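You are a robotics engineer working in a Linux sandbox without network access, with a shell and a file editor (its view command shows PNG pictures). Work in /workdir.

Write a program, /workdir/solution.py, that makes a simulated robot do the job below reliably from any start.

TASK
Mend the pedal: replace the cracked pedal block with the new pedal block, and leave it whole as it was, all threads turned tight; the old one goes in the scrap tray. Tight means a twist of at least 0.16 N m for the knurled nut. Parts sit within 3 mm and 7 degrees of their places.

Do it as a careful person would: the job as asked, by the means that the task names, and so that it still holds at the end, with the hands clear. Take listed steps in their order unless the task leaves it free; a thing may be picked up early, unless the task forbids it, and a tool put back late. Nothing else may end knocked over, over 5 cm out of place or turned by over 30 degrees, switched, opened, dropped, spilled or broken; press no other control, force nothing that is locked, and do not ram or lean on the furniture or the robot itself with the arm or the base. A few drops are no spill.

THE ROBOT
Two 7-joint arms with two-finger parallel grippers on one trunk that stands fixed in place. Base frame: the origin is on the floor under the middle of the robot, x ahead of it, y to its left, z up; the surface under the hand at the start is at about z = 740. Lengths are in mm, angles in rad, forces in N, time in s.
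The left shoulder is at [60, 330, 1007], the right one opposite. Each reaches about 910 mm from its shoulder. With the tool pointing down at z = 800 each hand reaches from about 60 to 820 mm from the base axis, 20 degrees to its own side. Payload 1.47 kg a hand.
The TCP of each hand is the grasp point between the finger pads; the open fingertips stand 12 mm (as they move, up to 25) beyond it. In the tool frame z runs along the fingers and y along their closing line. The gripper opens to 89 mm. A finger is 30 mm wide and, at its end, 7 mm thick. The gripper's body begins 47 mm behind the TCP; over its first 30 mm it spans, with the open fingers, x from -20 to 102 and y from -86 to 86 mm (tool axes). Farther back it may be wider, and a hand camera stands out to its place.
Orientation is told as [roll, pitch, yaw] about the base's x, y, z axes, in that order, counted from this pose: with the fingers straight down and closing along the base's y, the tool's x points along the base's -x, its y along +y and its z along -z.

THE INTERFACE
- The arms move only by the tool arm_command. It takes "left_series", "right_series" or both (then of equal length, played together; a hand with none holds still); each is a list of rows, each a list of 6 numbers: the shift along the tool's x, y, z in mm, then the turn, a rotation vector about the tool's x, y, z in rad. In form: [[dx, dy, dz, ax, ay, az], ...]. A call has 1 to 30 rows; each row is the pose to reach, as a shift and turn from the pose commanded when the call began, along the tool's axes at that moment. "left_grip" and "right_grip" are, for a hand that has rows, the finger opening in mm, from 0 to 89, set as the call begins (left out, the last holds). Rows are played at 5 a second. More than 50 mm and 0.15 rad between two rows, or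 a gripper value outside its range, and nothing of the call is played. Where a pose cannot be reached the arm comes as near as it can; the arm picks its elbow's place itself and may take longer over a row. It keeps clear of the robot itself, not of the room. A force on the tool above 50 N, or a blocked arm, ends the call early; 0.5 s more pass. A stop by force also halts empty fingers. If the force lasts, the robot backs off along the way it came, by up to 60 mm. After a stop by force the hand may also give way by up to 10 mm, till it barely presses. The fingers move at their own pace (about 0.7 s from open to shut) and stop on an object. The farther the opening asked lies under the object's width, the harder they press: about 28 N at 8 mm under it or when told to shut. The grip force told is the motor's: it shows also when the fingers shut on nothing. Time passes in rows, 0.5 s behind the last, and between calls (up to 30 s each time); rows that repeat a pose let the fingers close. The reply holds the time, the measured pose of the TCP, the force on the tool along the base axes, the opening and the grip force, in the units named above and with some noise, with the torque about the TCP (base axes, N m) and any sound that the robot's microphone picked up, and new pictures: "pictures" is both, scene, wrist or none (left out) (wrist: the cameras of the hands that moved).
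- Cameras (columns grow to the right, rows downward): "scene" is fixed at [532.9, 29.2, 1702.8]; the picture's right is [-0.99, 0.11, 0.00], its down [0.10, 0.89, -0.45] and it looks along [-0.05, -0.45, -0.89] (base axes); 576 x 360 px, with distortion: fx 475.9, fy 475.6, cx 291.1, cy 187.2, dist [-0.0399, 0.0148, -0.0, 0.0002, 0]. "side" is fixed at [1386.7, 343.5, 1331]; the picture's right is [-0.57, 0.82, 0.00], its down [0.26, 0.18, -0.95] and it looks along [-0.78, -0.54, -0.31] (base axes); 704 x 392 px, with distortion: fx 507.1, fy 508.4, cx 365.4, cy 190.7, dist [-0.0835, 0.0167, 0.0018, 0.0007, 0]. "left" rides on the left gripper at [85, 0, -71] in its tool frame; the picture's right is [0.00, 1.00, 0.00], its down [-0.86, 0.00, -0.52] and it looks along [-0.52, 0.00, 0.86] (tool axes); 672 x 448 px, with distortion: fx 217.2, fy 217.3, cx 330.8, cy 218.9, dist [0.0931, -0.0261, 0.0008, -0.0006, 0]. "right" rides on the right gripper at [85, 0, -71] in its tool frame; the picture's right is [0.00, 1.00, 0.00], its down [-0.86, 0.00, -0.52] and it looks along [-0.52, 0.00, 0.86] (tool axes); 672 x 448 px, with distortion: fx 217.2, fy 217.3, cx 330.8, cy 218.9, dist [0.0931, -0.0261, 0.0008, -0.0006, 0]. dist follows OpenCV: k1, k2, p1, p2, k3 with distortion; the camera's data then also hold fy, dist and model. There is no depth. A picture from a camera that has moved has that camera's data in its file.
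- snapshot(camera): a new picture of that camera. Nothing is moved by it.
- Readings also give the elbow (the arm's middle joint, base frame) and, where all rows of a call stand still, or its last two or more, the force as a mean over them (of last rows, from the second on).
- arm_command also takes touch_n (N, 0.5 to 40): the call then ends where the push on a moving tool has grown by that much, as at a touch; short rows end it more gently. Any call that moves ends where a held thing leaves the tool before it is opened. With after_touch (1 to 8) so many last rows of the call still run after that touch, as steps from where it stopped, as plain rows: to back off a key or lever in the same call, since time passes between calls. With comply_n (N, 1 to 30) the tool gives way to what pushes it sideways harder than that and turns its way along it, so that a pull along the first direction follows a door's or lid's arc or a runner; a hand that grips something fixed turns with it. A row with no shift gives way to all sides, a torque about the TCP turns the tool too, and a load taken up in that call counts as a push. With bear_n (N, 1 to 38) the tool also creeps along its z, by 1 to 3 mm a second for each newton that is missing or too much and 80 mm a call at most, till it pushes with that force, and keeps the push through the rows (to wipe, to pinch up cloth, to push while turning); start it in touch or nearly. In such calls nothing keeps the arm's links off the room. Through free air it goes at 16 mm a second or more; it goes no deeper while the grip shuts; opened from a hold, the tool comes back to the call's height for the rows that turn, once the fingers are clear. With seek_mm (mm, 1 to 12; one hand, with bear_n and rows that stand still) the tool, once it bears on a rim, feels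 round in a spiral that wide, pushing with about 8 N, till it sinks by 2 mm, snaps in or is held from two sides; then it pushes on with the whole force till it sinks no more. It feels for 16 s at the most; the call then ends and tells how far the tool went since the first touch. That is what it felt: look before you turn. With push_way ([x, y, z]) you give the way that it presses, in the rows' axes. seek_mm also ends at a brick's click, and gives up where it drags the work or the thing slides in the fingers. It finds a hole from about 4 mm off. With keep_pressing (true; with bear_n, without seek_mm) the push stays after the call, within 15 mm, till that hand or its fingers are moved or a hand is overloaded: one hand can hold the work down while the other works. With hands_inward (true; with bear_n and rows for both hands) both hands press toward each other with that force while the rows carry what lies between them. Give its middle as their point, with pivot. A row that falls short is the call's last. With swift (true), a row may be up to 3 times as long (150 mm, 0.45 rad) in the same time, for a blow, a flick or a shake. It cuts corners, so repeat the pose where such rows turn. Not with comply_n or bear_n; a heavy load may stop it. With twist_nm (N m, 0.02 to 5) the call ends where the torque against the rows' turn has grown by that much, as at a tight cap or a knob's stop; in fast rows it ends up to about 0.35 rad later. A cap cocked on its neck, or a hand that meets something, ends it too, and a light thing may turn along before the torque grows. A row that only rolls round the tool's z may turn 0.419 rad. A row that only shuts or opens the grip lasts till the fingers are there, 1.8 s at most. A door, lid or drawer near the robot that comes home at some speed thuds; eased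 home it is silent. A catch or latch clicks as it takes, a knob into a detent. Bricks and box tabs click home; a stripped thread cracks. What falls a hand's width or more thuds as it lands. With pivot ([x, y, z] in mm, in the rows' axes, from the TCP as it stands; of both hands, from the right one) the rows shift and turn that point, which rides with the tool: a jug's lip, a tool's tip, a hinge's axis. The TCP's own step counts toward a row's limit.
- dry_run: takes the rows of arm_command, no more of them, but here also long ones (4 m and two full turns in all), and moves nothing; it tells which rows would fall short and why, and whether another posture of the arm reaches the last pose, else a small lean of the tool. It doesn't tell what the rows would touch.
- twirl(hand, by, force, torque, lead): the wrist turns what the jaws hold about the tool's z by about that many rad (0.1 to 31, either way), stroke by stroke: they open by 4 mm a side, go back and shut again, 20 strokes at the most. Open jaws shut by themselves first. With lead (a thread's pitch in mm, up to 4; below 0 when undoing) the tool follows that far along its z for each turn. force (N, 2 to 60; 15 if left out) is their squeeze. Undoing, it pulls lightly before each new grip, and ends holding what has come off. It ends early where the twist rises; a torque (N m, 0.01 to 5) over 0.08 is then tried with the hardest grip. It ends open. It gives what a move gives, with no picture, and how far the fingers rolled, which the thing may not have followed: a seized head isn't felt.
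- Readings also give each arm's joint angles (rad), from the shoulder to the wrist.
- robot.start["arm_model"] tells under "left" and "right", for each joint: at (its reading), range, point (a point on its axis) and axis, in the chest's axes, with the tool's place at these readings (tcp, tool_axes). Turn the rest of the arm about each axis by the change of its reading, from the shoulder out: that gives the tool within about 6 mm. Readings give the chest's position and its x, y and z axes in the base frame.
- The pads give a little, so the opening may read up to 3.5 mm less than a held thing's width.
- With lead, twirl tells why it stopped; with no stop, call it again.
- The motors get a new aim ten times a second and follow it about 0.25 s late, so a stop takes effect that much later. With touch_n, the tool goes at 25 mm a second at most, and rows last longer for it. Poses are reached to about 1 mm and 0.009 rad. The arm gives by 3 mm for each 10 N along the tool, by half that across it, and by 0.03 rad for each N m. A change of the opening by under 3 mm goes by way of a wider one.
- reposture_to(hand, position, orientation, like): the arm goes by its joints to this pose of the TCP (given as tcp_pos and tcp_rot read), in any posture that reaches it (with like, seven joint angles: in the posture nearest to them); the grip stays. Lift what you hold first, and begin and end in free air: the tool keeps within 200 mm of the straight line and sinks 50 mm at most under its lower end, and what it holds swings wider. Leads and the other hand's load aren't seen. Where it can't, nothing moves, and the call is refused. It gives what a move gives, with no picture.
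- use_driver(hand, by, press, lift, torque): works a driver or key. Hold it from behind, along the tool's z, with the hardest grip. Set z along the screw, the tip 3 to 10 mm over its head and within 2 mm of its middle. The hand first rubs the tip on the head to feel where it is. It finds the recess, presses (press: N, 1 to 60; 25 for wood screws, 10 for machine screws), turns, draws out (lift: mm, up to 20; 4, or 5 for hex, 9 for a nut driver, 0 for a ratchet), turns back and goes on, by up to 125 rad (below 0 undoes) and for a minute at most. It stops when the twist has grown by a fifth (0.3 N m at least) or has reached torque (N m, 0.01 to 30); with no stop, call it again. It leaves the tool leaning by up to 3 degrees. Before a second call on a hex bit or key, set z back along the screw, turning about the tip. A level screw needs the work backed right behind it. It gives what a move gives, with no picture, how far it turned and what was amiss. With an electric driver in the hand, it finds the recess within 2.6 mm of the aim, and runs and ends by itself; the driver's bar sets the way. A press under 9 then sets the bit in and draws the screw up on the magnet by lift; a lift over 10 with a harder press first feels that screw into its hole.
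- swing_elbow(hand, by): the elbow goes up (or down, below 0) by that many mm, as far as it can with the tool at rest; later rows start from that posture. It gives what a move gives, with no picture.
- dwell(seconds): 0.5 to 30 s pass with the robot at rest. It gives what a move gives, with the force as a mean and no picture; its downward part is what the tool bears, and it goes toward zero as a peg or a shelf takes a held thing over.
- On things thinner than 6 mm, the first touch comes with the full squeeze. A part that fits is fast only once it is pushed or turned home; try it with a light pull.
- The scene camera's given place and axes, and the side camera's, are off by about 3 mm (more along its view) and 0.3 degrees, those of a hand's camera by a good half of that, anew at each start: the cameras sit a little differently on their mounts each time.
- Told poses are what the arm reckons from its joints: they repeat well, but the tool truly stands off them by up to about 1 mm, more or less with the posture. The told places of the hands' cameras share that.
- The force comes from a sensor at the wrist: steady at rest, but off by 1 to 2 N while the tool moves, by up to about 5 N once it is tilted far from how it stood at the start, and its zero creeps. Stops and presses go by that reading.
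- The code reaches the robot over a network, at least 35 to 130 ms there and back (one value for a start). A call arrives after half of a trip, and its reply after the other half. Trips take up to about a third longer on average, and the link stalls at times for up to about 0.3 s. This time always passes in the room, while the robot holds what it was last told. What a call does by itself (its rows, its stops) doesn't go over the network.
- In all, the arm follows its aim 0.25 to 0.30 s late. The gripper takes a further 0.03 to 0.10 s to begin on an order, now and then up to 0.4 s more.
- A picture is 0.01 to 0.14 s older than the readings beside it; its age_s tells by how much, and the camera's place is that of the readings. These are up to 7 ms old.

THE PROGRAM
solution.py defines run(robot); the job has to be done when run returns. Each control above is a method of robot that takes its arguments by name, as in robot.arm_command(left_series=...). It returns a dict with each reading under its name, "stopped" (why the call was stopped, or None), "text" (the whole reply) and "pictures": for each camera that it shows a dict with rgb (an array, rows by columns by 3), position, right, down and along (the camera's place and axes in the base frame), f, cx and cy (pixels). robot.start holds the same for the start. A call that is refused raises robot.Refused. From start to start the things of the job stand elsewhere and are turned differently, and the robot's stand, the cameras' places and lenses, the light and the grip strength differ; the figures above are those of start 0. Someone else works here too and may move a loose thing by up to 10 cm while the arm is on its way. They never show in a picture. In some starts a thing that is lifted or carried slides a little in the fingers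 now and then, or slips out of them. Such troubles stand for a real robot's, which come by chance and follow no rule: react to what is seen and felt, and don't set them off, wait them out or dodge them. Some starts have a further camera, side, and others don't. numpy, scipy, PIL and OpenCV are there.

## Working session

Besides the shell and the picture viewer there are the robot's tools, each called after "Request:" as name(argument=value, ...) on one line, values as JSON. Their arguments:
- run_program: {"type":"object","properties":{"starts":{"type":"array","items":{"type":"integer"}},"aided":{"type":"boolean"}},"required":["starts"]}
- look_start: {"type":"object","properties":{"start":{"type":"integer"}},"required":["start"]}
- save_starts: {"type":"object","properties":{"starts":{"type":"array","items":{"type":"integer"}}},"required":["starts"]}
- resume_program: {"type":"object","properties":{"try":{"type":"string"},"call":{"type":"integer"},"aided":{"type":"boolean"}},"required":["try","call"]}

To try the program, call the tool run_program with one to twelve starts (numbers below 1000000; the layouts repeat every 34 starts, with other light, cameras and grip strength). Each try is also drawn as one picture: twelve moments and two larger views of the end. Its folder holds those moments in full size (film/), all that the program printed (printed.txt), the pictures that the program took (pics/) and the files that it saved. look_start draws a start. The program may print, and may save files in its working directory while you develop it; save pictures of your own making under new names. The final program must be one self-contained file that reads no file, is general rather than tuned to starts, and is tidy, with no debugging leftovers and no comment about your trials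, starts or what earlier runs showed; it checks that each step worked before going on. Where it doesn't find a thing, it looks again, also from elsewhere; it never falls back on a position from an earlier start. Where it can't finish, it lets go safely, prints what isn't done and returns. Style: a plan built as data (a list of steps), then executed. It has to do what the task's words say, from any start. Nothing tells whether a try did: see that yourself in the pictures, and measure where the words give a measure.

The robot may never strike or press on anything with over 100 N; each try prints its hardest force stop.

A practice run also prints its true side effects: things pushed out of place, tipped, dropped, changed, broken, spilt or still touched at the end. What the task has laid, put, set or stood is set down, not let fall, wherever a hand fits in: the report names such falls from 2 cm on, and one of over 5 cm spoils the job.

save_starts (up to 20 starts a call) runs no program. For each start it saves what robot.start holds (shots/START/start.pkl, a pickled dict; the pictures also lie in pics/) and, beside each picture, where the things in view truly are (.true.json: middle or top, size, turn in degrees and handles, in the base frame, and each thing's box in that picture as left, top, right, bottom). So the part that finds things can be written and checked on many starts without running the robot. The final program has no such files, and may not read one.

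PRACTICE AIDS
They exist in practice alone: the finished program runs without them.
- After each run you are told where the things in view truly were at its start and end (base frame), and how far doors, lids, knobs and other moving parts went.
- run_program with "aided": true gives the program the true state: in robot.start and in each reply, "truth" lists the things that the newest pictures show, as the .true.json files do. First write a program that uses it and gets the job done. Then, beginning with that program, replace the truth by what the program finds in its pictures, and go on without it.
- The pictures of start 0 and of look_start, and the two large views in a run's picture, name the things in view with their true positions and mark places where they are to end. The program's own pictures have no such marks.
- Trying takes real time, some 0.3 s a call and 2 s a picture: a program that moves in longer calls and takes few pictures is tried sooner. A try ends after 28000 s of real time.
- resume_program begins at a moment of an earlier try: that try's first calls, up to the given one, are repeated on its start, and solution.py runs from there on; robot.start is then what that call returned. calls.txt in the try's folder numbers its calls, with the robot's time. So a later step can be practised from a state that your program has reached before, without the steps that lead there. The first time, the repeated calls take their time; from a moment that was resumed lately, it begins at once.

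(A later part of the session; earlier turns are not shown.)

View /workdir/dev/m0.png

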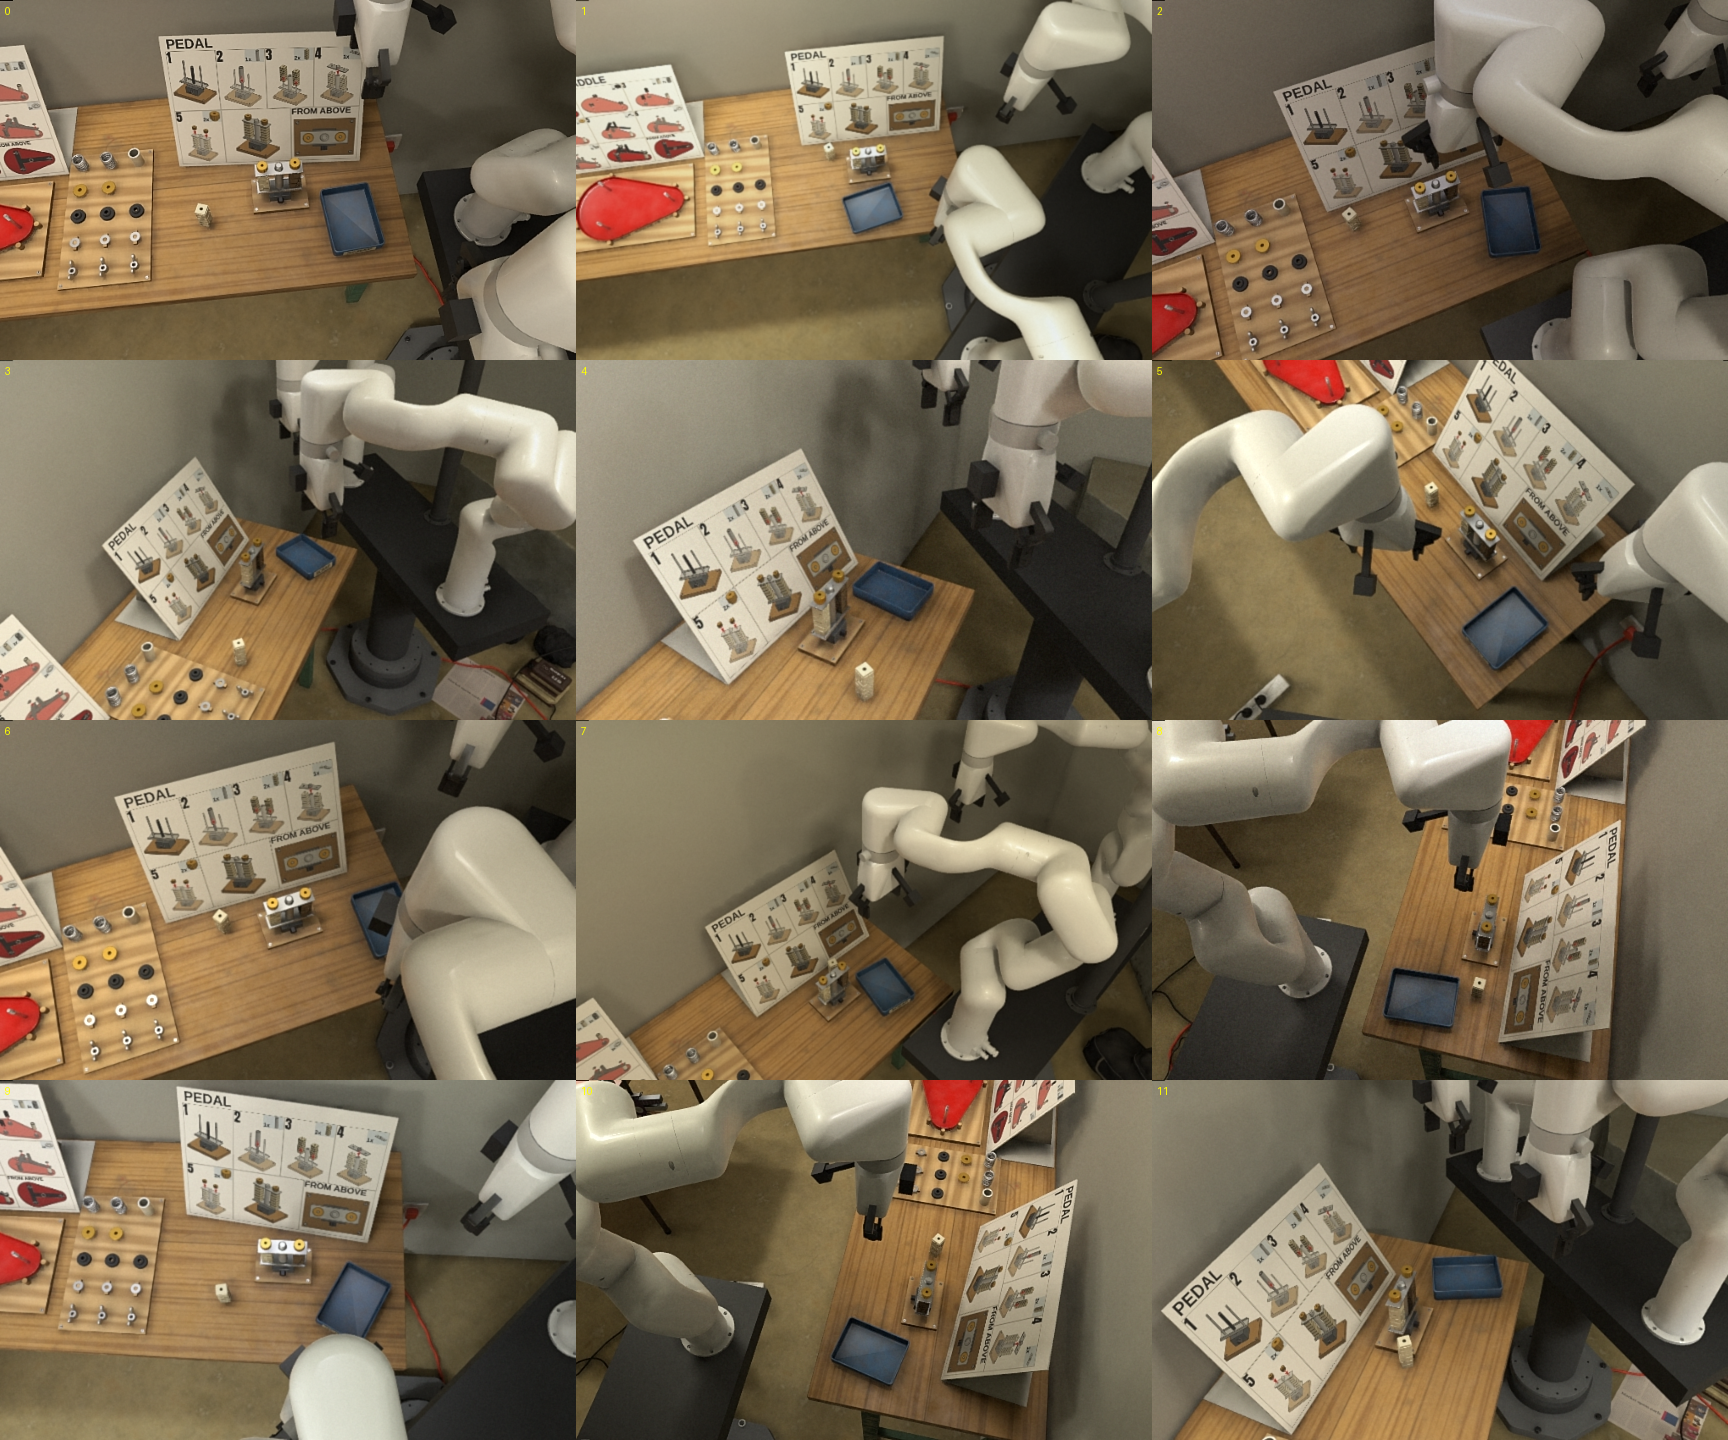

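View /workdir/dev/m1.png

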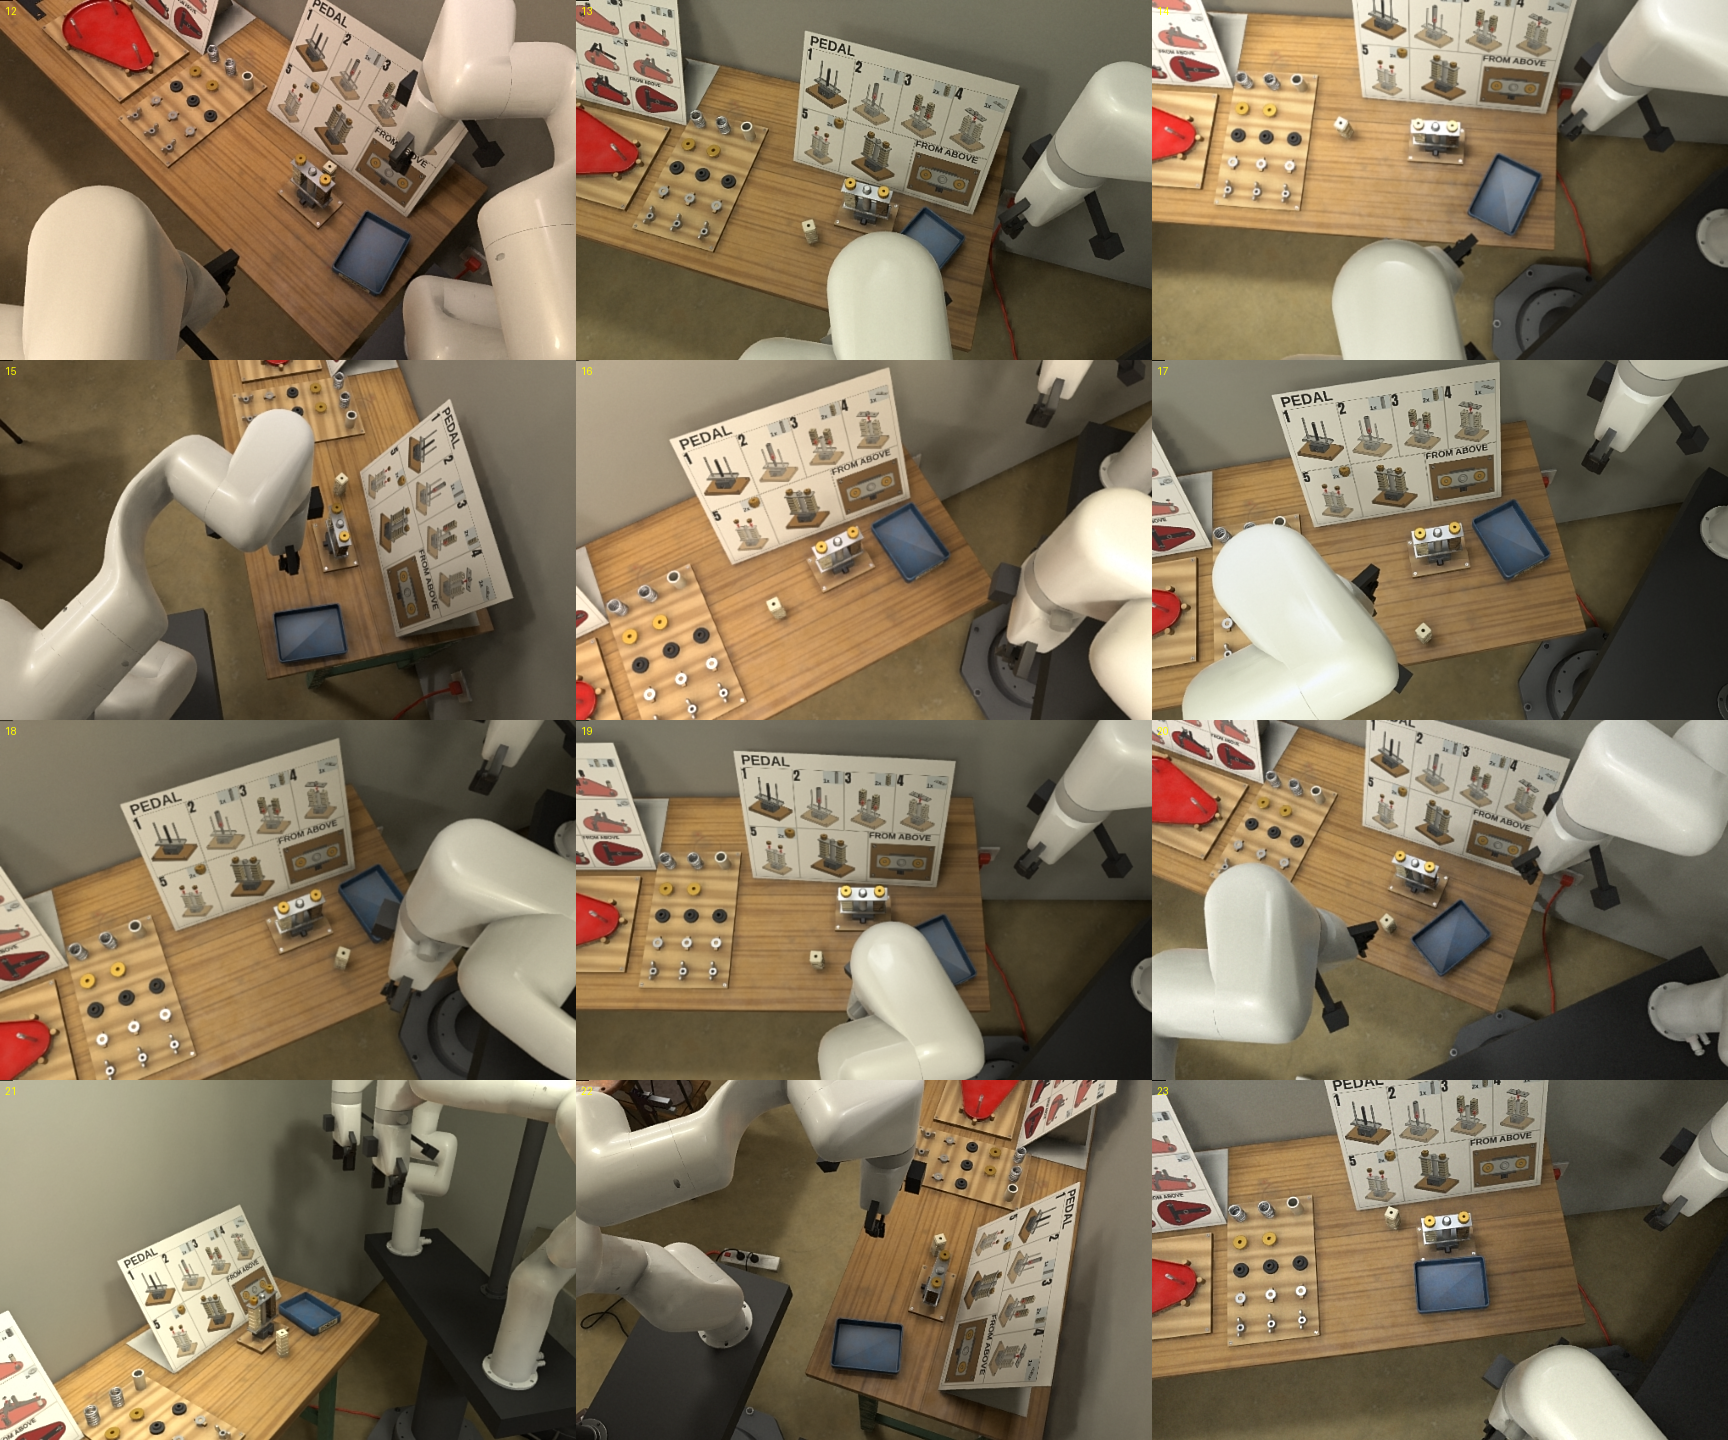

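View /workdir/dev/m2.png

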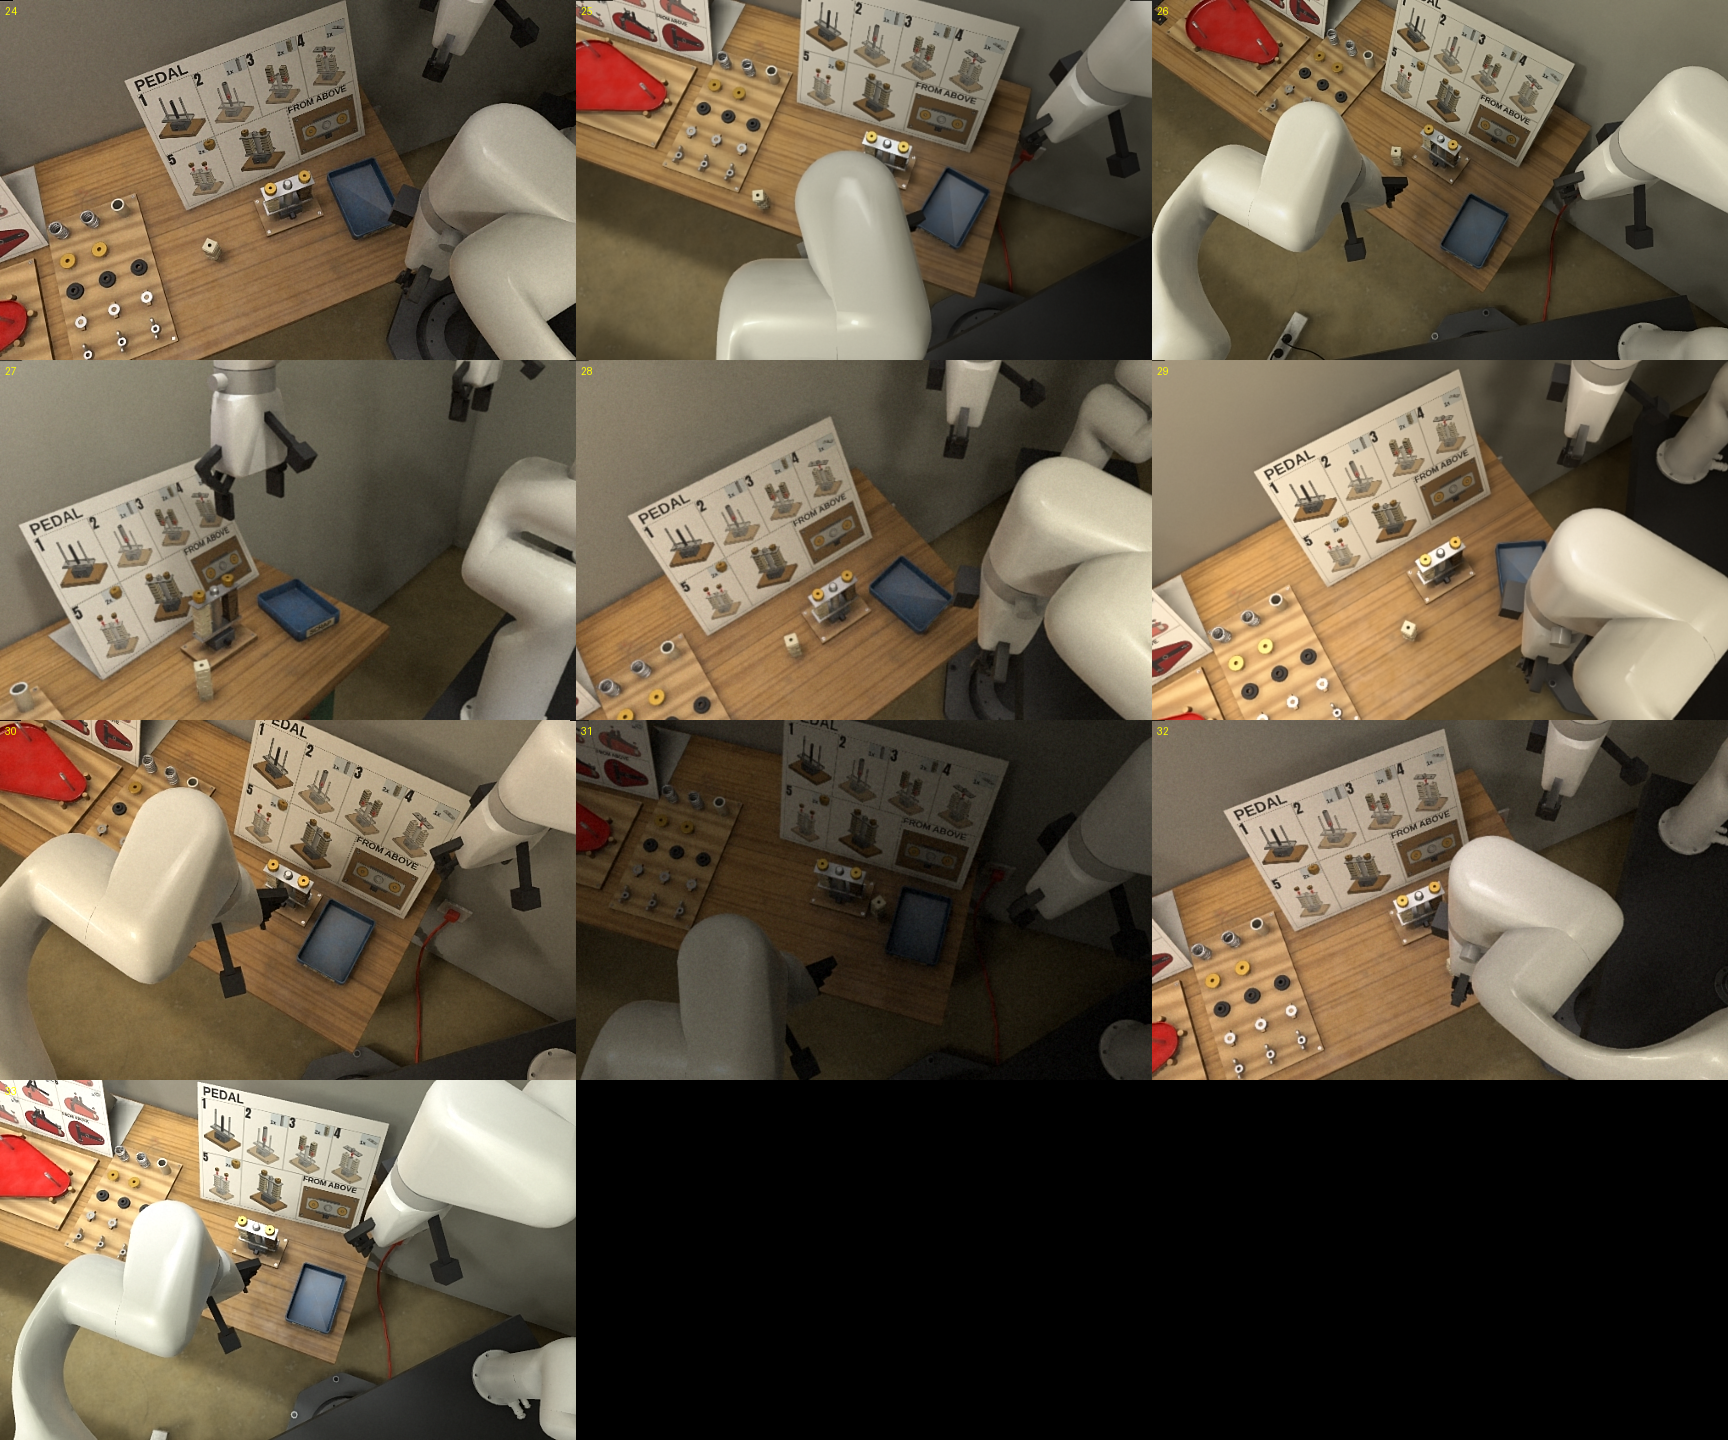

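```bash
cd /workdir; cat > dev/base.py <<'E'
import numpy as np, cv2, pickle
from scipy.spatial.transform import Rotation as Rot
R0=np.diag([-1.,1.,-1.])
def down(yaw,pitch=0.0):
    return Rot.from_euler('z',yaw).as_matrix()@Rot.from_euler('y',pitch).as_matrix()@R0
class Arm:
    def __init__(s,robot,hand):
        s.robot=robot; s.hand=hand; s.last=robot.start; s.log=[]
    @property
    def p(s): return np.array(s.last[s.hand+'_tcp_pos'],float)
    @property
    def R(s): return Rot.from_euler('xyz',s.last[s.hand+'_tcp_rot']).as_matrix()@R0
    @property
    def yaw(s): return s.last[s.hand+'_tcp_rot'][2]
    @property
    def F(s): return np.array(s.last[s.hand+'_force'],float)
    @property
    def w(s): return s.last[s.hand+'_gripper_width']
    def cmd(s,rows,grip=None,**kw):
        kw[s.hand+'_series']=[[float(x) for x in r] for r in rows]
        if grip is not None: kw[s.hand+'_grip']=float(grip)
        s.last=s.robot.arm_command(**kw); return s.last
    def go(s,p,R=None,grip=None,step=40,turn=0.14,hold=0,**kw):
        for it in range(4):
            R_=s.R if R is None else R
            d=s.R.T@(np.array(p,float)-s.p); rv=Rot.from_matrix(s.R.T@R_).as_rotvec()
            n=int(max(1,np.ceil(np.linalg.norm(d)/step),np.ceil(np.linalg.norm(rv)/turn)))
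            rows=[np.r_[d,rv]*(i+1)/n for i in range(n)]+[np.r_[d,rv]]*hold
            s.cmd(rows[:30],grip,**kw)
            if len(rows)<=30 or s.last['stopped']: break
        return s.last
    def snap(s,tag=''):
        r=s.robot.snapshot(camera=s.hand)
        pic=r['pictures'][s.hand]
        s.log.append(dict(tag=tag,pic=pic,p=s.p,R=s.R,w=s.w,truth=r.get('truth'),joints=s.last[s.hand+'_joint angles']))
        return pic
    def say(s,tag):
        l=s.last;h=s.hand
        print(f"[{tag}] t={l['t']} p={l[h+'_tcp_pos']} r={l[h+'_tcp_rot']} F={l[h+'_force']} T={l[h+'_wrist_torque']} w={s.w} gf={l[h+'_finger_force']} q={l[h+'_joint angles']} stop={l['stopped']}")
    def dump(s): pickle.dump(s.log,open('log.pkl','wb'))
E
cat > dev/ex1.py <<'E'
def run(robot):
    T=robot.start['truth']; print(T)
    a=Arm(robot,'right')
    P=np.array([500,-440,874.])
    def look(tgt,dist,yaw,pitch,tag):
        R=down(yaw,pitch)
        al=R@np.array([-0.52,0,0.855]); 
        cam=np.array(tgt)-al*dist
        p=cam-R@np.array([85,0,-71.])
        a.go(p,R,hold=1); a.say(tag); a.snap(tag)
    look(P,300,0,0,'far')
    look(P,300,-np.pi/2,0,'far90')
    look([508,-618,900],230,-np.pi/2,-0.35,'leaflet')
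    look(P,200,-np.pi/2,0,'mid90')
    look(P,150,-np.pi/2,0,'near90')
    look(P,150,-np.pi/2,0.54,'top')
    look(P+[0,0,-40],190,-np.pi/2,-0.5,'side')
    look(P+[0,0,-40],170,-np.pi/2,-0.8,'side2')
    look(P,250,-np.pi/2,0,'mid90')
    look([667,-391,812],250,-np.pi/2,0,'blk')
    look([667,-391,812],150,-np.pi/2,0,'blk')
    look([667,-391,790],150,-np.pi/2,-0.5,'blk')
    print(a.last['text'])
    a.dump()
E
cat dev/base.py dev/ex1.py > solution.py
```

```text
(no output)
```

Request:
run_program(starts=[0], aided=true)

```text
start 0: the program ran to its end; ended at 13 s after 24 calls; force stops 0; side effects: none; picture: runs/003_start0/film.png
truly, at the start (base frame, mm): pedal block middle [533.0, -440.0, 826.0], turned 180.0 degrees; pedal block middle [667.0, -391.0, 776.0], turned -19.0 degrees; pedal barrel middle [500.0, -440.0, 825.0], turned -180.0 degrees; pedal end plate middle [500.0, -440.0, 870.0], turned 180.0 degrees; knurled nut middle [533.0, -440.0, 874.0], turned -180.0 degrees; knurled nut middle [467.0, -440.0, 874.0], turned -180.0 degrees; cracked pedal block middle [467.0, -440.0, 826.0], turned 180.0 degrees; scrap tray top [352.0, -359.0, 744.0], turned -176.0 degrees; leaflet middle [508.0, -618.0, 873.0], turned 176.0 degrees; scrap tray middle [352.0, -359.0, 755.0], turned -176.0 degrees
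truly, at the end (base frame, mm): pedal block middle [533.0, -440.0, 826.0], turned 180.0 degrees; pedal block middle [667.0, -391.0, 776.0], turned -19.0 degrees; pedal barrel middle [500.0, -440.0, 825.0], turned -180.0 degrees; pedal end plate middle [500.0, -440.0, 870.0], turned 180.0 degrees; knurled nut middle [533.0, -440.0, 874.0], turned -180.0 degrees; knurled nut middle [467.0, -440.0, 874.0], turned -180.0 degrees; cracked pedal block middle [467.0, -440.0, 826.0], turned 180.0 degrees; scrap tray top [352.0, -359.0, 744.0], turned -176.0 degrees; leaflet middle [508.0, -618.0, 873.0], turned 176.0 degrees; scrap tray middle [352.0, -359.0, 755.0], turned -176.0 degrees
=[-0.002, 0.001, -0.834] F=[0.0, -0.3, 0.0] T=[0.04, 0.02, 0.01] w=88.8 gf=0.2 q=[-1.885, -0.997, 1.054, 1.932, 0.838, 1.77, 3.068] stop=None
[near90] t=6.4 p=[467.5, -404.4, 1059.2] r=[-0.002, 0.001, -0.834] F=[-0.2, 0.0, 0.0] T=[0.0, -0.01, 0.01] w=88.8 gf=0.1 q=[-1.885, -0.997, 1.054, 1.932, 0.838, 1.77, 3.068] stop=None
[top] t=7.2 p=[467.5, -404.4, 1059.2] r=[-0.002, 0.001, -0.834] F=[0.1, -0.3, -0.1] T=[0.04, 0.03, 0.0] w=88.8 gf=0.1 q=[-1.885, -0.997, 1.054, 1.932, 0.838, 1.77, 3.068] stop=None
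[side] t=8.1 p=[467.5, -404.4, 1059.2] r=[-0.002, 0.001, -0.834] F=[0.0, -0.1, 0.0] T=[0.01, 0.01, 0.01] w=88.8 gf=0.1 q=[-1.885, -0.997, 1.054, 1.932, 0.838, 1.77, 3.068] stop=None
[side2] t=9.0 p=[467.4, -404.4, 1059.2] r=[-0.002, 0.001, -0.834] F=[0.0, 0.0, -0.1] T=[0.0, 0.01, 0.01] w=88.8 gf=0.1 q=[-1.885, -0.997, 1.054, 1.932, 0.838, 1.77, 3.068] stop=None
[mid90] t=9.9 p=[467.5, -404.4, 1059.2] r=[-0.002, 0.001, -0.834] F=[-0.2, 0.0, 0.1] T=[0.0, -0.01, 0.0] w=88.8 gf=0.1 q=[-1.885, -0.997, 1.054, 1.932, 0.838, 1.77, 3.068] stop=None
[blk] t=10.8 p=[467.5, -404.4, 1059.2] r=[-0.002, 0.001, -0.834] F=[-0.1, 0.2, 0.1] T=[-0.03, 0.0, 0.0] w=88.8 gf=0.1 q=[-1.885, -0.997, 1.054, 1.932, 0.838, 1.77, 3.068] stop=None
[blk] t=11.7 p=[467.5, -404.4, 1059.2] r=[-0.002, 0.001, -0.834] F=[0.1, 0.0, -0.2] T=[0.0, 0.03, 0.0] w=88.8 gf=0.2 q=[-1.885, -0.997, 1.054, 1.932, 0.838, 1.77, 3.068] stop=None
[blk] t=12.6 p=[467.5, -404.4, 1059.2] r=[-0.002, 0.001, -0.834] F=[0.0, -0.1, 0.1] T=[0.03, 0.02, 0.0] w=88.8 gf=0.1 q=[-1.885, -0.997, 1.054, 1.932, 0.838, 1.77, 3.068] stop=None
t: 12.6
left_tcp_pos: [317.5, -39.8, 1156.3]
left_tcp_rot: [0.0, 0.0, -0.002]
left_force: [-0.3, 0.2, 0.1]
left_wrist_torque: [-0.03, -0.05, 0.0]
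left_gripper_width: 88.8
left_finger_force: 0.0
left_joint angles: [0.916, -0.049, 0.044, 1.55, 0.002, 1.641, -2.183]
left_elbow: [81.9, 298.0, 1302.2]
right_tcp_pos: [467.5, -404.4, 1059.2]
right_tcp_rot: [-0.002, 0.001, -0.834]
right_force: [0.0, -0.1, 0.1]
right_wrist_torque: [0.03, 0.02, 0.0]
right_gripper_width: 88.8
right_finger_force: 0.1
right_joint angles: [-1.885, -0.997, 1.054, 1.932, 0.838, 1.77, 3.068]
right_elbow: [175.2, -124.1, 1188.0]
right hand out of reach, approached as far as the arm can: row 1 (row 1: the arm would meet the other arm; short by 37.0 mm and 0.105 rad)
right joints allow a turn about the tool's z of: [0.0, -6.283]
chest position: [-0.2, -0.0, 1007.1]
chest axes: [[1.0, 0.0, 0.0], [0.0, 1.0, 0.0], [0.0, 0.0, 1.0]]
```

```bash
cd /workdir; ls runs/003_start0 runs/003_start0/*/; head -c 3500 runs/003_start0/printed.txt; echo; head -c 1500 runs/003_start0/calls.txt
```

```text
runs/003_start0:
calls.txt
film
film.png
log.pkl
pics
printed.txt
solution.py

runs/003_start0/film/:
00_0s.png
01_0s.png
02_5s.png
03_5s.png
04_5s.png
05_5s.png
06_11s.png
07_11s.png
08_11s.png
09_11s.png
10_13s.png
11_13s.png

runs/003_start0/pics/:
000_left.json
000_left.png
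000_right.json
000_right.png
000_scene.json
000_scene.png
000_side.json
000_side.png
002_right.json
002_right.png
004_right.json
004_right.png
006_right.json
006_right.png
009_right.json
009_right.png
011_right.json
011_right.png
013_right.json
013_right.png
015_right.json
015_right.png
017_right.json
017_right.png
019_right.json
019_right.png
022_right.json
022_right.png
024_right.json
024_right.png
026_right.json
026_right.png
[{'name': 'pedal block', 'centre': [533.0, -440.0, 826.0], 'size': [24.0, 24.0, 72.0], 'yaw': 180.0, 'tilt': 0, 'foot_top_z': [790.0, 862.0]}, {'name': 'pedal block', 'centre': [667.0, -391.0, 776.0], 'size': [24.0, 24.0, 72.0], 'yaw': -19.0, 'tilt': 0, 'foot_top_z': [740.0, 812.0]}, {'name': 'pedal barrel', 'centre': [500.0, -440.0, 825.0], 'size': [18.0, 18.0, 71.0], 'yaw': -180.0, 'tilt': 0, 'foot_top_z': [790.0, 861.0]}, {'name': 'pedal end plate', 'centre': [500.0, -440.0, 870.0], 'size': [98.0, 28.0, 16.0], 'yaw': 180.0, 'tilt': 0, 'foot_top_z': [862.0, 878.0]}, {'name': 'knurled nut', 'centre': [533.0, -440.0, 874.0], 'size': [22.0, 22.0, 18.0], 'yaw': -180.0, 'tilt': 0, 'foot_top_z': [865.0, 883.0]}, {'name': 'knurled nut', 'centre': [467.0, -440.0, 874.0], 'size': [22.0, 22.0, 18.0], 'yaw': -180.0, 'tilt': 0, 'foot_top_z': [865.0, 883.0]}, {'name': 'cracked pedal block', 'centre': [467.0, -440.0, 826.0], 'size': [24.0, 24.0, 72.0], 'yaw': 180.0, 'tilt': 0, 'foot_top_z': [790.0, 862.0]}, {'name': 'scrap tray', 'top': [352.0, -359.0, 744.0], 'size': [104.0, 144.0], 'yaw': -176.0}, {'name': 'leaflet', 'centre': [508.0, -618.0, 873.0], 'size': [420.0, 193.0, 265.0], 'yaw': 176.0, 'tilt': 0, 'foot_top_z': [740.0, 1005.0]}, {'name': 'scrap tray', 'centre': [352.0, -359.0, 755.0], 'size': [110.0, 150.0, 30.0], 'yaw': -176.0, 'tilt': 0, 'foot_top_z':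 [740.0, 770.0]}]
[far] t=1.6 p=[428.8, -439.6, 1059.6] r=[0.0, 0.0, 0.0] F=[0.0, 0.1, 0.1] T=[-0.02, 0.01, 0.01] w=88.8 gf=0.0 q=[-1.237, -0.476, 0.757, 2.087, 0.325, 1.421, 2.552] stop=None
[far90] t=3.7 p=[466.7, -403.1, 1058.7] r=[0.0, 0.002, -0.825] F=[-0.1, -0.1, -0.1] T=[0.01, -0.01, 0.0] w=88.8 gf=0.0 q=[-1.88, -1.0, 1.051, 1.937, 0.84, 1.772, 3.06] stop=None
[leaflet] t=4.6 p=[467.5, -404.4, 1059.1] r=[-0.002, 0.001, -0.834] F=[0.0, -0.2, 0.1] T=[0.02, 0.02, 0.01] w=88.8 gf=0.2 q=[-1.887, -0.997, 1.054, 1.93, 0.838, 1.77, 3.068] stop=None
[mid90] t=5.5 p=[467.4, -404.4, 1059.2] r=[-0.002, 0.001, -0.834] F=[0.0, -0.3, 0.0] T=[0.04, 0.02, 0.01] w=88.8 gf=0.2 q=[-1.885, -0.997, 1.054, 1.932, 0.838, 1.77, 3.068] stop=None
[near90] t=6.4 p=[467.5, -404.4, 1059.2] r=[-0.002, 0.001, -0.834] F=[-0.2, 0.0, 0.0] T=[0.0, -0.01, 0.01] w=88.8 gf=0.1 q=[-1.885, -0.997, 1.054, 1.932, 0.838, 1.77, 3.068] stop=None
[top] t=7.2 p=[467.5, -404.4, 1059.2] r=[-0.002, 0.001, -0.834] F=[0.1, -0.3, -0.1] T=[0.04, 0.03, 0.0] w=88.8 gf=0.1 q=[-1.885, -0.997, 1.054, 1.932, 0.838, 1.77, 3.068] stop=None
[side] t=8.1 p=[467.5, -404.4, 1059.2] r=[-0.002, 0.001, -0.834] F=[0.0, -0.1, 0.0] T=[0.01, 0.01, 0.01] w=88.8 gf=0.1 q=[-1.885, -0.997, 1.054, 1.932, 0.838, 1.77, 3.068] stop=None
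[side2] t=9.0 p=[467.4, -404.4, 1059.2] r=[-0.002, 0.001, -0.834] F=[0.0, 0.0, -0.1] T=[0.0, 0.01, 0.01] w=88.8 gf=0.1 q=[-1.885, -0.997, 1.054, 1.932, 0.838, 1.77, 3.068] stop=None
[mid90] t=9.9 p=[467.5, -404.4, 1059.2] r=[-0.002, 0.001, -0.834] F=[-0.2, 0.0, 0.1] T=[0.0, -0.01, 0.0] w=88.8 gf=0.1 q=[-1.885, -0.997, 1.054, 1.932, 0.838, 1.77, 3.068] stop=None
[blk] t=10.8 p=[467.5, -404.4, 1059.2] r=[-0.002, 0.001, -0.834] F=[-0.1, 0.2, 0.1] T=[-0.03, 0.0, 0.0] w=88.8 gf=0.1 q=[-1.885, -0.997, 1.054, 1.932, 0.838, 1.77, 3.068] stop=None
[blk] t=11.7 p=[467.5, -404.4, 1059.2] r=[-0.002, 0.001, -0.834] F=[0.1, 0.0, -0.2] T=[0.0, 0.03, 0.0] w=88.8 gf=0.2 q=[-1.885, -0.997, 1.054, 1.932, 0.838, 1.77, 3.068] stop=None
[blk] t=12.6 p=[467.5, -404.4, 1059.2] r=[-0.002, 0.001, -0.834] F=[0.0, -0.1, 0.1] T=[0.03, 0.02, 0.0] w=88.8 gf=0.1 
1 1.6 s arm_command
2 1.7 s snapshot
3 3.7 s arm_command
4 3.8 s snapshot
5 4.6 s arm_command
6 4.7 s snapshot
7 5.5 s arm_command
8 5.5 s snapshot
9 6.4 s arm_command
10 6.4 s snapshot
11 7.2 s arm_command
12 7.3 s snapshot
13 8.1 s arm_command
14 8.2 s snapshot
15 9.0 s arm_command
16 9.1 s snapshot
17 9.9 s arm_command
18 10.0 s snapshot
19 10.8 s arm_command
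20 10.9 s snapshot
21 11.7 s arm_command
22 11.8 s snapshot
23 12.6 s arm_command
24 12.7 s snapshot
```

View /workdir/runs/003_start0/film.png

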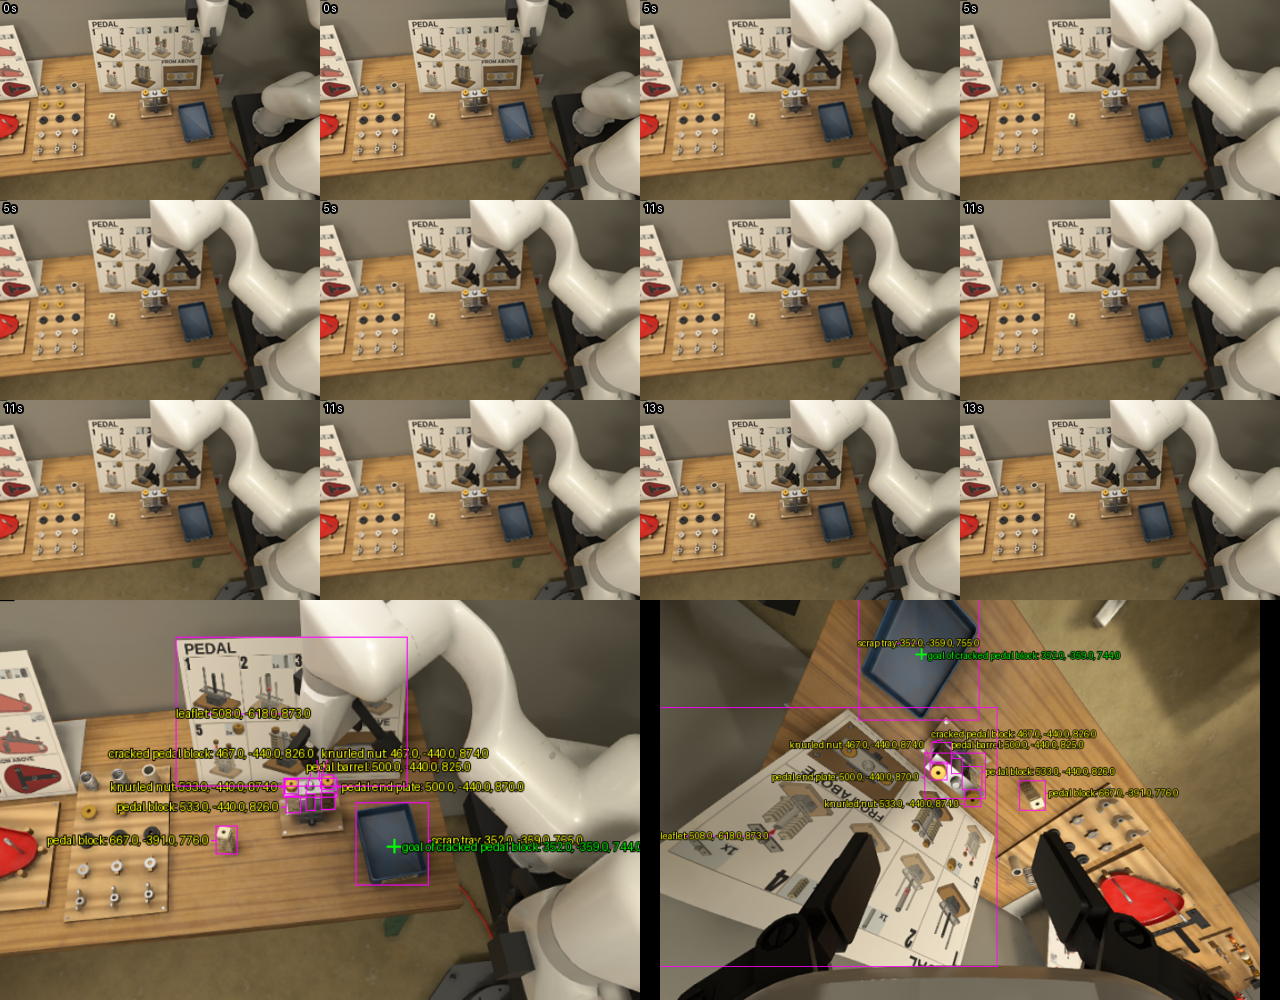

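```bash
cd /workdir; cat > dev/ex1.py <<'E'
def run(robot):
    T=robot.start['truth']
    b=Arm(robot,'right')
    b.go([280,-330,1160]); b.say('park')
    a=Arm(robot,'left'); a.last=b.last
    P=np.array([559,78,874.]); B=np.array([667,193,812.])
    D=np.radians
    def look(tgt,dist,yaw,pitch,tag):
        R=down(D(yaw),D(pitch))
        al=R@np.array([-0.52,0,0.855]); 
        cam=np.array(tgt)-al*dist
        p=cam-R@np.array([85,0,-71.])
        a.go(p,R,hold=1); a.say(tag); a.snap(tag)
    look(P,300,45,0,'far')
    look(P,150,45,0,'near45')
    look(P,150,90,0,'near90')
    look(P,150,135,0,'near135')
    look(P,150,135,25,'top')
    look(P,150,180,0,'near180')
    look(P,150,225,0,'near225')
    look(P,150,270,0,'near270')
    look(P,150,315,0,'near315')
    look(P+[0,0,-20],190,315,-25,'side')
    look(P+[0,0,-20],190,315,-45,'side2')
    look(P,300,315,0,'far')
    look([715,-10,900],250,315,-20,'leaflet')
    look(B+[0,0,100],250,270,0,'blk')
    look(B,150,270,0,'blk')
    look(B-[0,0,20],165,270,-25,'blk')
    print(a.last['text'])
    a.dump()
E
cat dev/base.py dev/ex1.py > solution.py
```

```text
(no output)
```

Request:
run_program(starts=[5], aided=true)

```text
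start 5: the program ran to its end; ended at 33 s after 33 calls; force stops 0; side effects: none; picture: runs/004_start5/film.png
truly, at the start (base frame, mm): pedal block middle [582.0, 101.0, 826.0], turned -135.0 degrees; pedal block middle [667.0, 193.0, 776.0], turned -137.0 degrees; pedal barrel middle [559.0, 78.0, 825.0], turned -135.0 degrees; pedal end plate middle [559.0, 78.0, 870.0], turned -135.0 degrees; knurled nut middle [582.0, 101.0, 874.0], turned -135.0 degrees; knurled nut middle [535.0, 54.0, 874.0], turned -135.0 degrees; cracked pedal block middle [535.0, 54.0, 826.0], turned -135.0 degrees; scrap tray top [385.0, 0.0, 744.0], turned -134.0 degrees; scrap tray middle [385.0, 0.0, 755.0], turned -134.0 degrees; leaflet middle [721.0, 0.0, 873.0], turned -137.0 degrees
truly, at the end (base frame, mm): pedal block middle [582.0, 101.0, 826.0], turned -135.0 degrees; pedal block middle [667.0, 193.0, 776.0], turned -137.0 degrees; pedal barrel middle [559.0, 78.0, 825.0], turned -135.0 degrees; pedal end plate middle [559.0, 78.0, 870.0], turned -135.0 degrees; knurled nut middle [582.0, 101.0, 874.0], turned -135.0 degrees; knurled nut middle [535.0, 54.0, 874.0], turned -135.0 degrees; cracked pedal block middle [535.0, 54.0, 826.0], turned -135.0 degrees; scrap tray top [385.0, 0.0, 744.0], turned -134.0 degrees; rubber pad middle [776.0, 310.0, 755.0], turned -135.0 degrees; saddle wing nut middle [687.0, 399.0, 760.0], turned -45.0 degrees; nose spacer middle [866.0, 221.0, 771.0], turned -135.0 degrees; leaflet middle [721.0, 0.0, 873.0], turned -137.0 degrees; rubber pad middle [822.0, 355.0, 755.0], turned -135.0 degrees; saddle washer middle [777.0, 400.0, 758.0], turned -135.0 degrees; spring cup middle [866.0, 310.0, 754.0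], turned -135.0 degrees; saddle wing nut middle [733.0, 444.0, 760.0], turned -45.0 degrees
2, 0.0, -0.1] T=[0.0, 0.03, 0.0] w=88.8 gf=0.0 q=[1.503, 0.991, -1.527, 1.658, 0.993, 1.487, 0.667] stop=None
[near270] t=17.9 p=[558.6, 71.2, 931.2] r=[0.002, -0.002, -1.571] F=[0.0, 0.1, -0.1] T=[-0.02, -0.01, 0.0] w=88.8 gf=0.0 q=[1.487, 1.091, -1.599, 1.634, 1.091, 1.566, 1.421] stop=None
[near315] t=20.0 p=[564.1, 72.7, 930.6] r=[0.002, 0.0, -0.784] F=[-0.1, 0.1, -0.1] T=[-0.01, -0.03, 0.01] w=88.8 gf=0.0 q=[1.461, 1.168, -1.653, 1.607, 1.162, 1.63, 2.182] stop=None
[side] t=21.7 p=[522.3, 114.6, 931.7] r=[-0.004, -0.436, -0.782] F=[0.2, 0.0, -0.1] T=[0.0, 0.03, 0.0] w=88.8 gf=0.1 q=[1.834, 1.108, -1.803, 2.239, 1.491, 1.319, 1.852] stop=None
[side2] t=23.2 p=[506.4, 130.5, 908.1] r=[-0.005, -0.782, -0.783] F=[0.1, 0.2, 0.0] T=[-0.02, 0.03, -0.02] w=88.8 gf=0.1 q=[1.963, 1.077, -1.773, 2.546, 1.953, 1.211, 1.508] stop=None
[far] t=25.3 p=[508.6, 128.4, 1059.7] r=[0.0, -0.003, -0.787] F=[0.1, 0.2, -0.1] T=[-0.03, 0.01, 0.0] w=88.8 gf=0.1 q=[1.599, 0.958, -1.89, 1.655, 0.922, 1.778, 2.128] stop=None
[leaflet] t=27.2 p=[650.7, 54.7, 1019.8] r=[0.002, -0.352, -0.787] F=[0.0, 0.2, 0.1] T=[-0.03, 0.01, -0.01] w=88.8 gf=0.1 q=[1.312, 1.021, -1.618, 1.454, 1.316, 1.47, 2.173] stop=None
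[blk] t=29.5 p=[666.7, 238.2, 1055.0] r=[0.002, 0.002, -1.571] F=[-0.1, -0.1, 0.1] T=[0.02, 0.0, -0.01] w=88.8 gf=0.1 q=[0.792, 0.935, -1.466, 1.012, 0.97, 1.812, 1.309] stop=None
[blk] t=31.4 p=[666.6, 185.0, 868.3] r=[0.0, 0.0, -1.569] F=[0.0, 0.2, -0.1] T=[-0.03, 0.0, 0.01] w=88.8 gf=0.0 q=[1.028, 1.175, -1.405, 1.395, 1.15, 1.489, 1.258] stop=None
[blk] t=33.1 p=[666.9, 223.7, 855.9] r=[0.0, -0.435, -1.571] F=[0.0, 0.1, -0.1] T=[-0.02, 0.0, 0.01] w=88.8 gf=0.0 q=[0.819, 1.04, -1.244, 1.51, 1.375, 1.555, 0.991] stop=None
t: 33.1
left_tcp_pos: [666.9, 223.7, 855.9]
left_tcp_rot: [0.0, -0.435, -1.571]
left_force: [0.0, 0.1, -0.1]
left_wrist_torque: [-0.02, 0.0, 0.01]
left_gripper_width: 88.8
left_finger_force: 0.0
left_joint angles: [0.819, 1.04, -1.244, 1.51, 1.375, 1.555, 0.991]
left_elbow: [274.9, 173.0, 1141.0]
right_tcp_pos: [280.5, -329.9, 1160.0]
right_tcp_rot: [0.0, 0.0, 0.0]
right_force: [0.0, -0.1, 0.2]
right_wrist_torque: [0.01, 0.01, 0.02]
right_gripper_width: 88.8
right_finger_force: 0.0
right_joint angles: [0.82, -0.901, -0.361, 2.101, -0.295, 1.895, -2.649]
right_elbow: [-62.0, -488.0, 1227.1]
left joints allow a turn about the tool's z of: [4.014, -1.92]
chest position: [-0.1, -0.1, 1006.9]
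chest axes: [[1.0, 0.0001, 0.0], [-0.0001, 1.0, 0.0], [0.0, 0.0, 1.0]]
```

```bash
cd /workdir; cat > dev/util.py <<'E'
import numpy as np, cv2, pickle, glob
def proj(pic,X):
    X=np.asarray(X,float)-pic['position']
    x=X@pic['right']; y=X@pic['down']; z=X@pic['along']
    x=x/z;y=y/z
    k1,k2,p1,p2,k3=pic['dist']; r2=x*x+y*y; g=1+r2*(k1+r2*(k2+r2*k3))
    xd=x*g+2*p1*x*y+p2*(r2+2*x*x); yd=y*g+p1*(r2+2*y*y)+2*p2*x*y
    return np.stack([pic['f']*xd+pic['cx'],pic['fy']*yd+pic['cy']],-1)
def crop(pic,X,w=200,h=200,z=3,label=None):
    u,v=proj(pic,X)
    im=cv2.getRectSubPix(pic['rgb'],(w,h),(float(round(u))+.5,float(round(v))+.5))
    im=cv2.resize(im,None,fx=z,fy=z,interpolation=cv2.INTER_CUBIC)
    if label: cv2.putText(im,label,(5,18),0,0.6,(0,255,0),2)
    return im
def sheet(ims,n,name):
    h=max(i.shape[0] for i in ims); w=max(i.shape[1] for i in ims)
    M=np.zeros((h*((len(ims)+n-1)//n),w*n,3),np.uint8)
    for k,i in enumerate(ims):
        if i.ndim==2: i=np.dstack([i]*3)
        M[h*(k//n):h*(k//n)+i.shape[0],w*(k%n):w*(k%n)+i.shape[1]]=i
    cv2.imwrite(name,M[...,::-1])
E
cd dev; python3 -c "
from util import *
L=pickle.load(open('../runs/004_start5/log.pkl','rb'))
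P=[559,78,850]
sheet([crop(l['pic'],P,180,180,3,l['tag']) for l in L[1:10]],3,'a.png')
sheet([crop(L[10]['pic'],[559,78,820],200,200,4)]+[crop(l['pic'],[667,193,790],200,200,4) for l in L[14:16]]+[cv2.resize(L[12]['pic']['rgb'][::-1,::-1][:,100:548],(800,800),interpolation=cv2.INTER_CUBIC)],2,'b.png')
"
```

```text
(no output)
```

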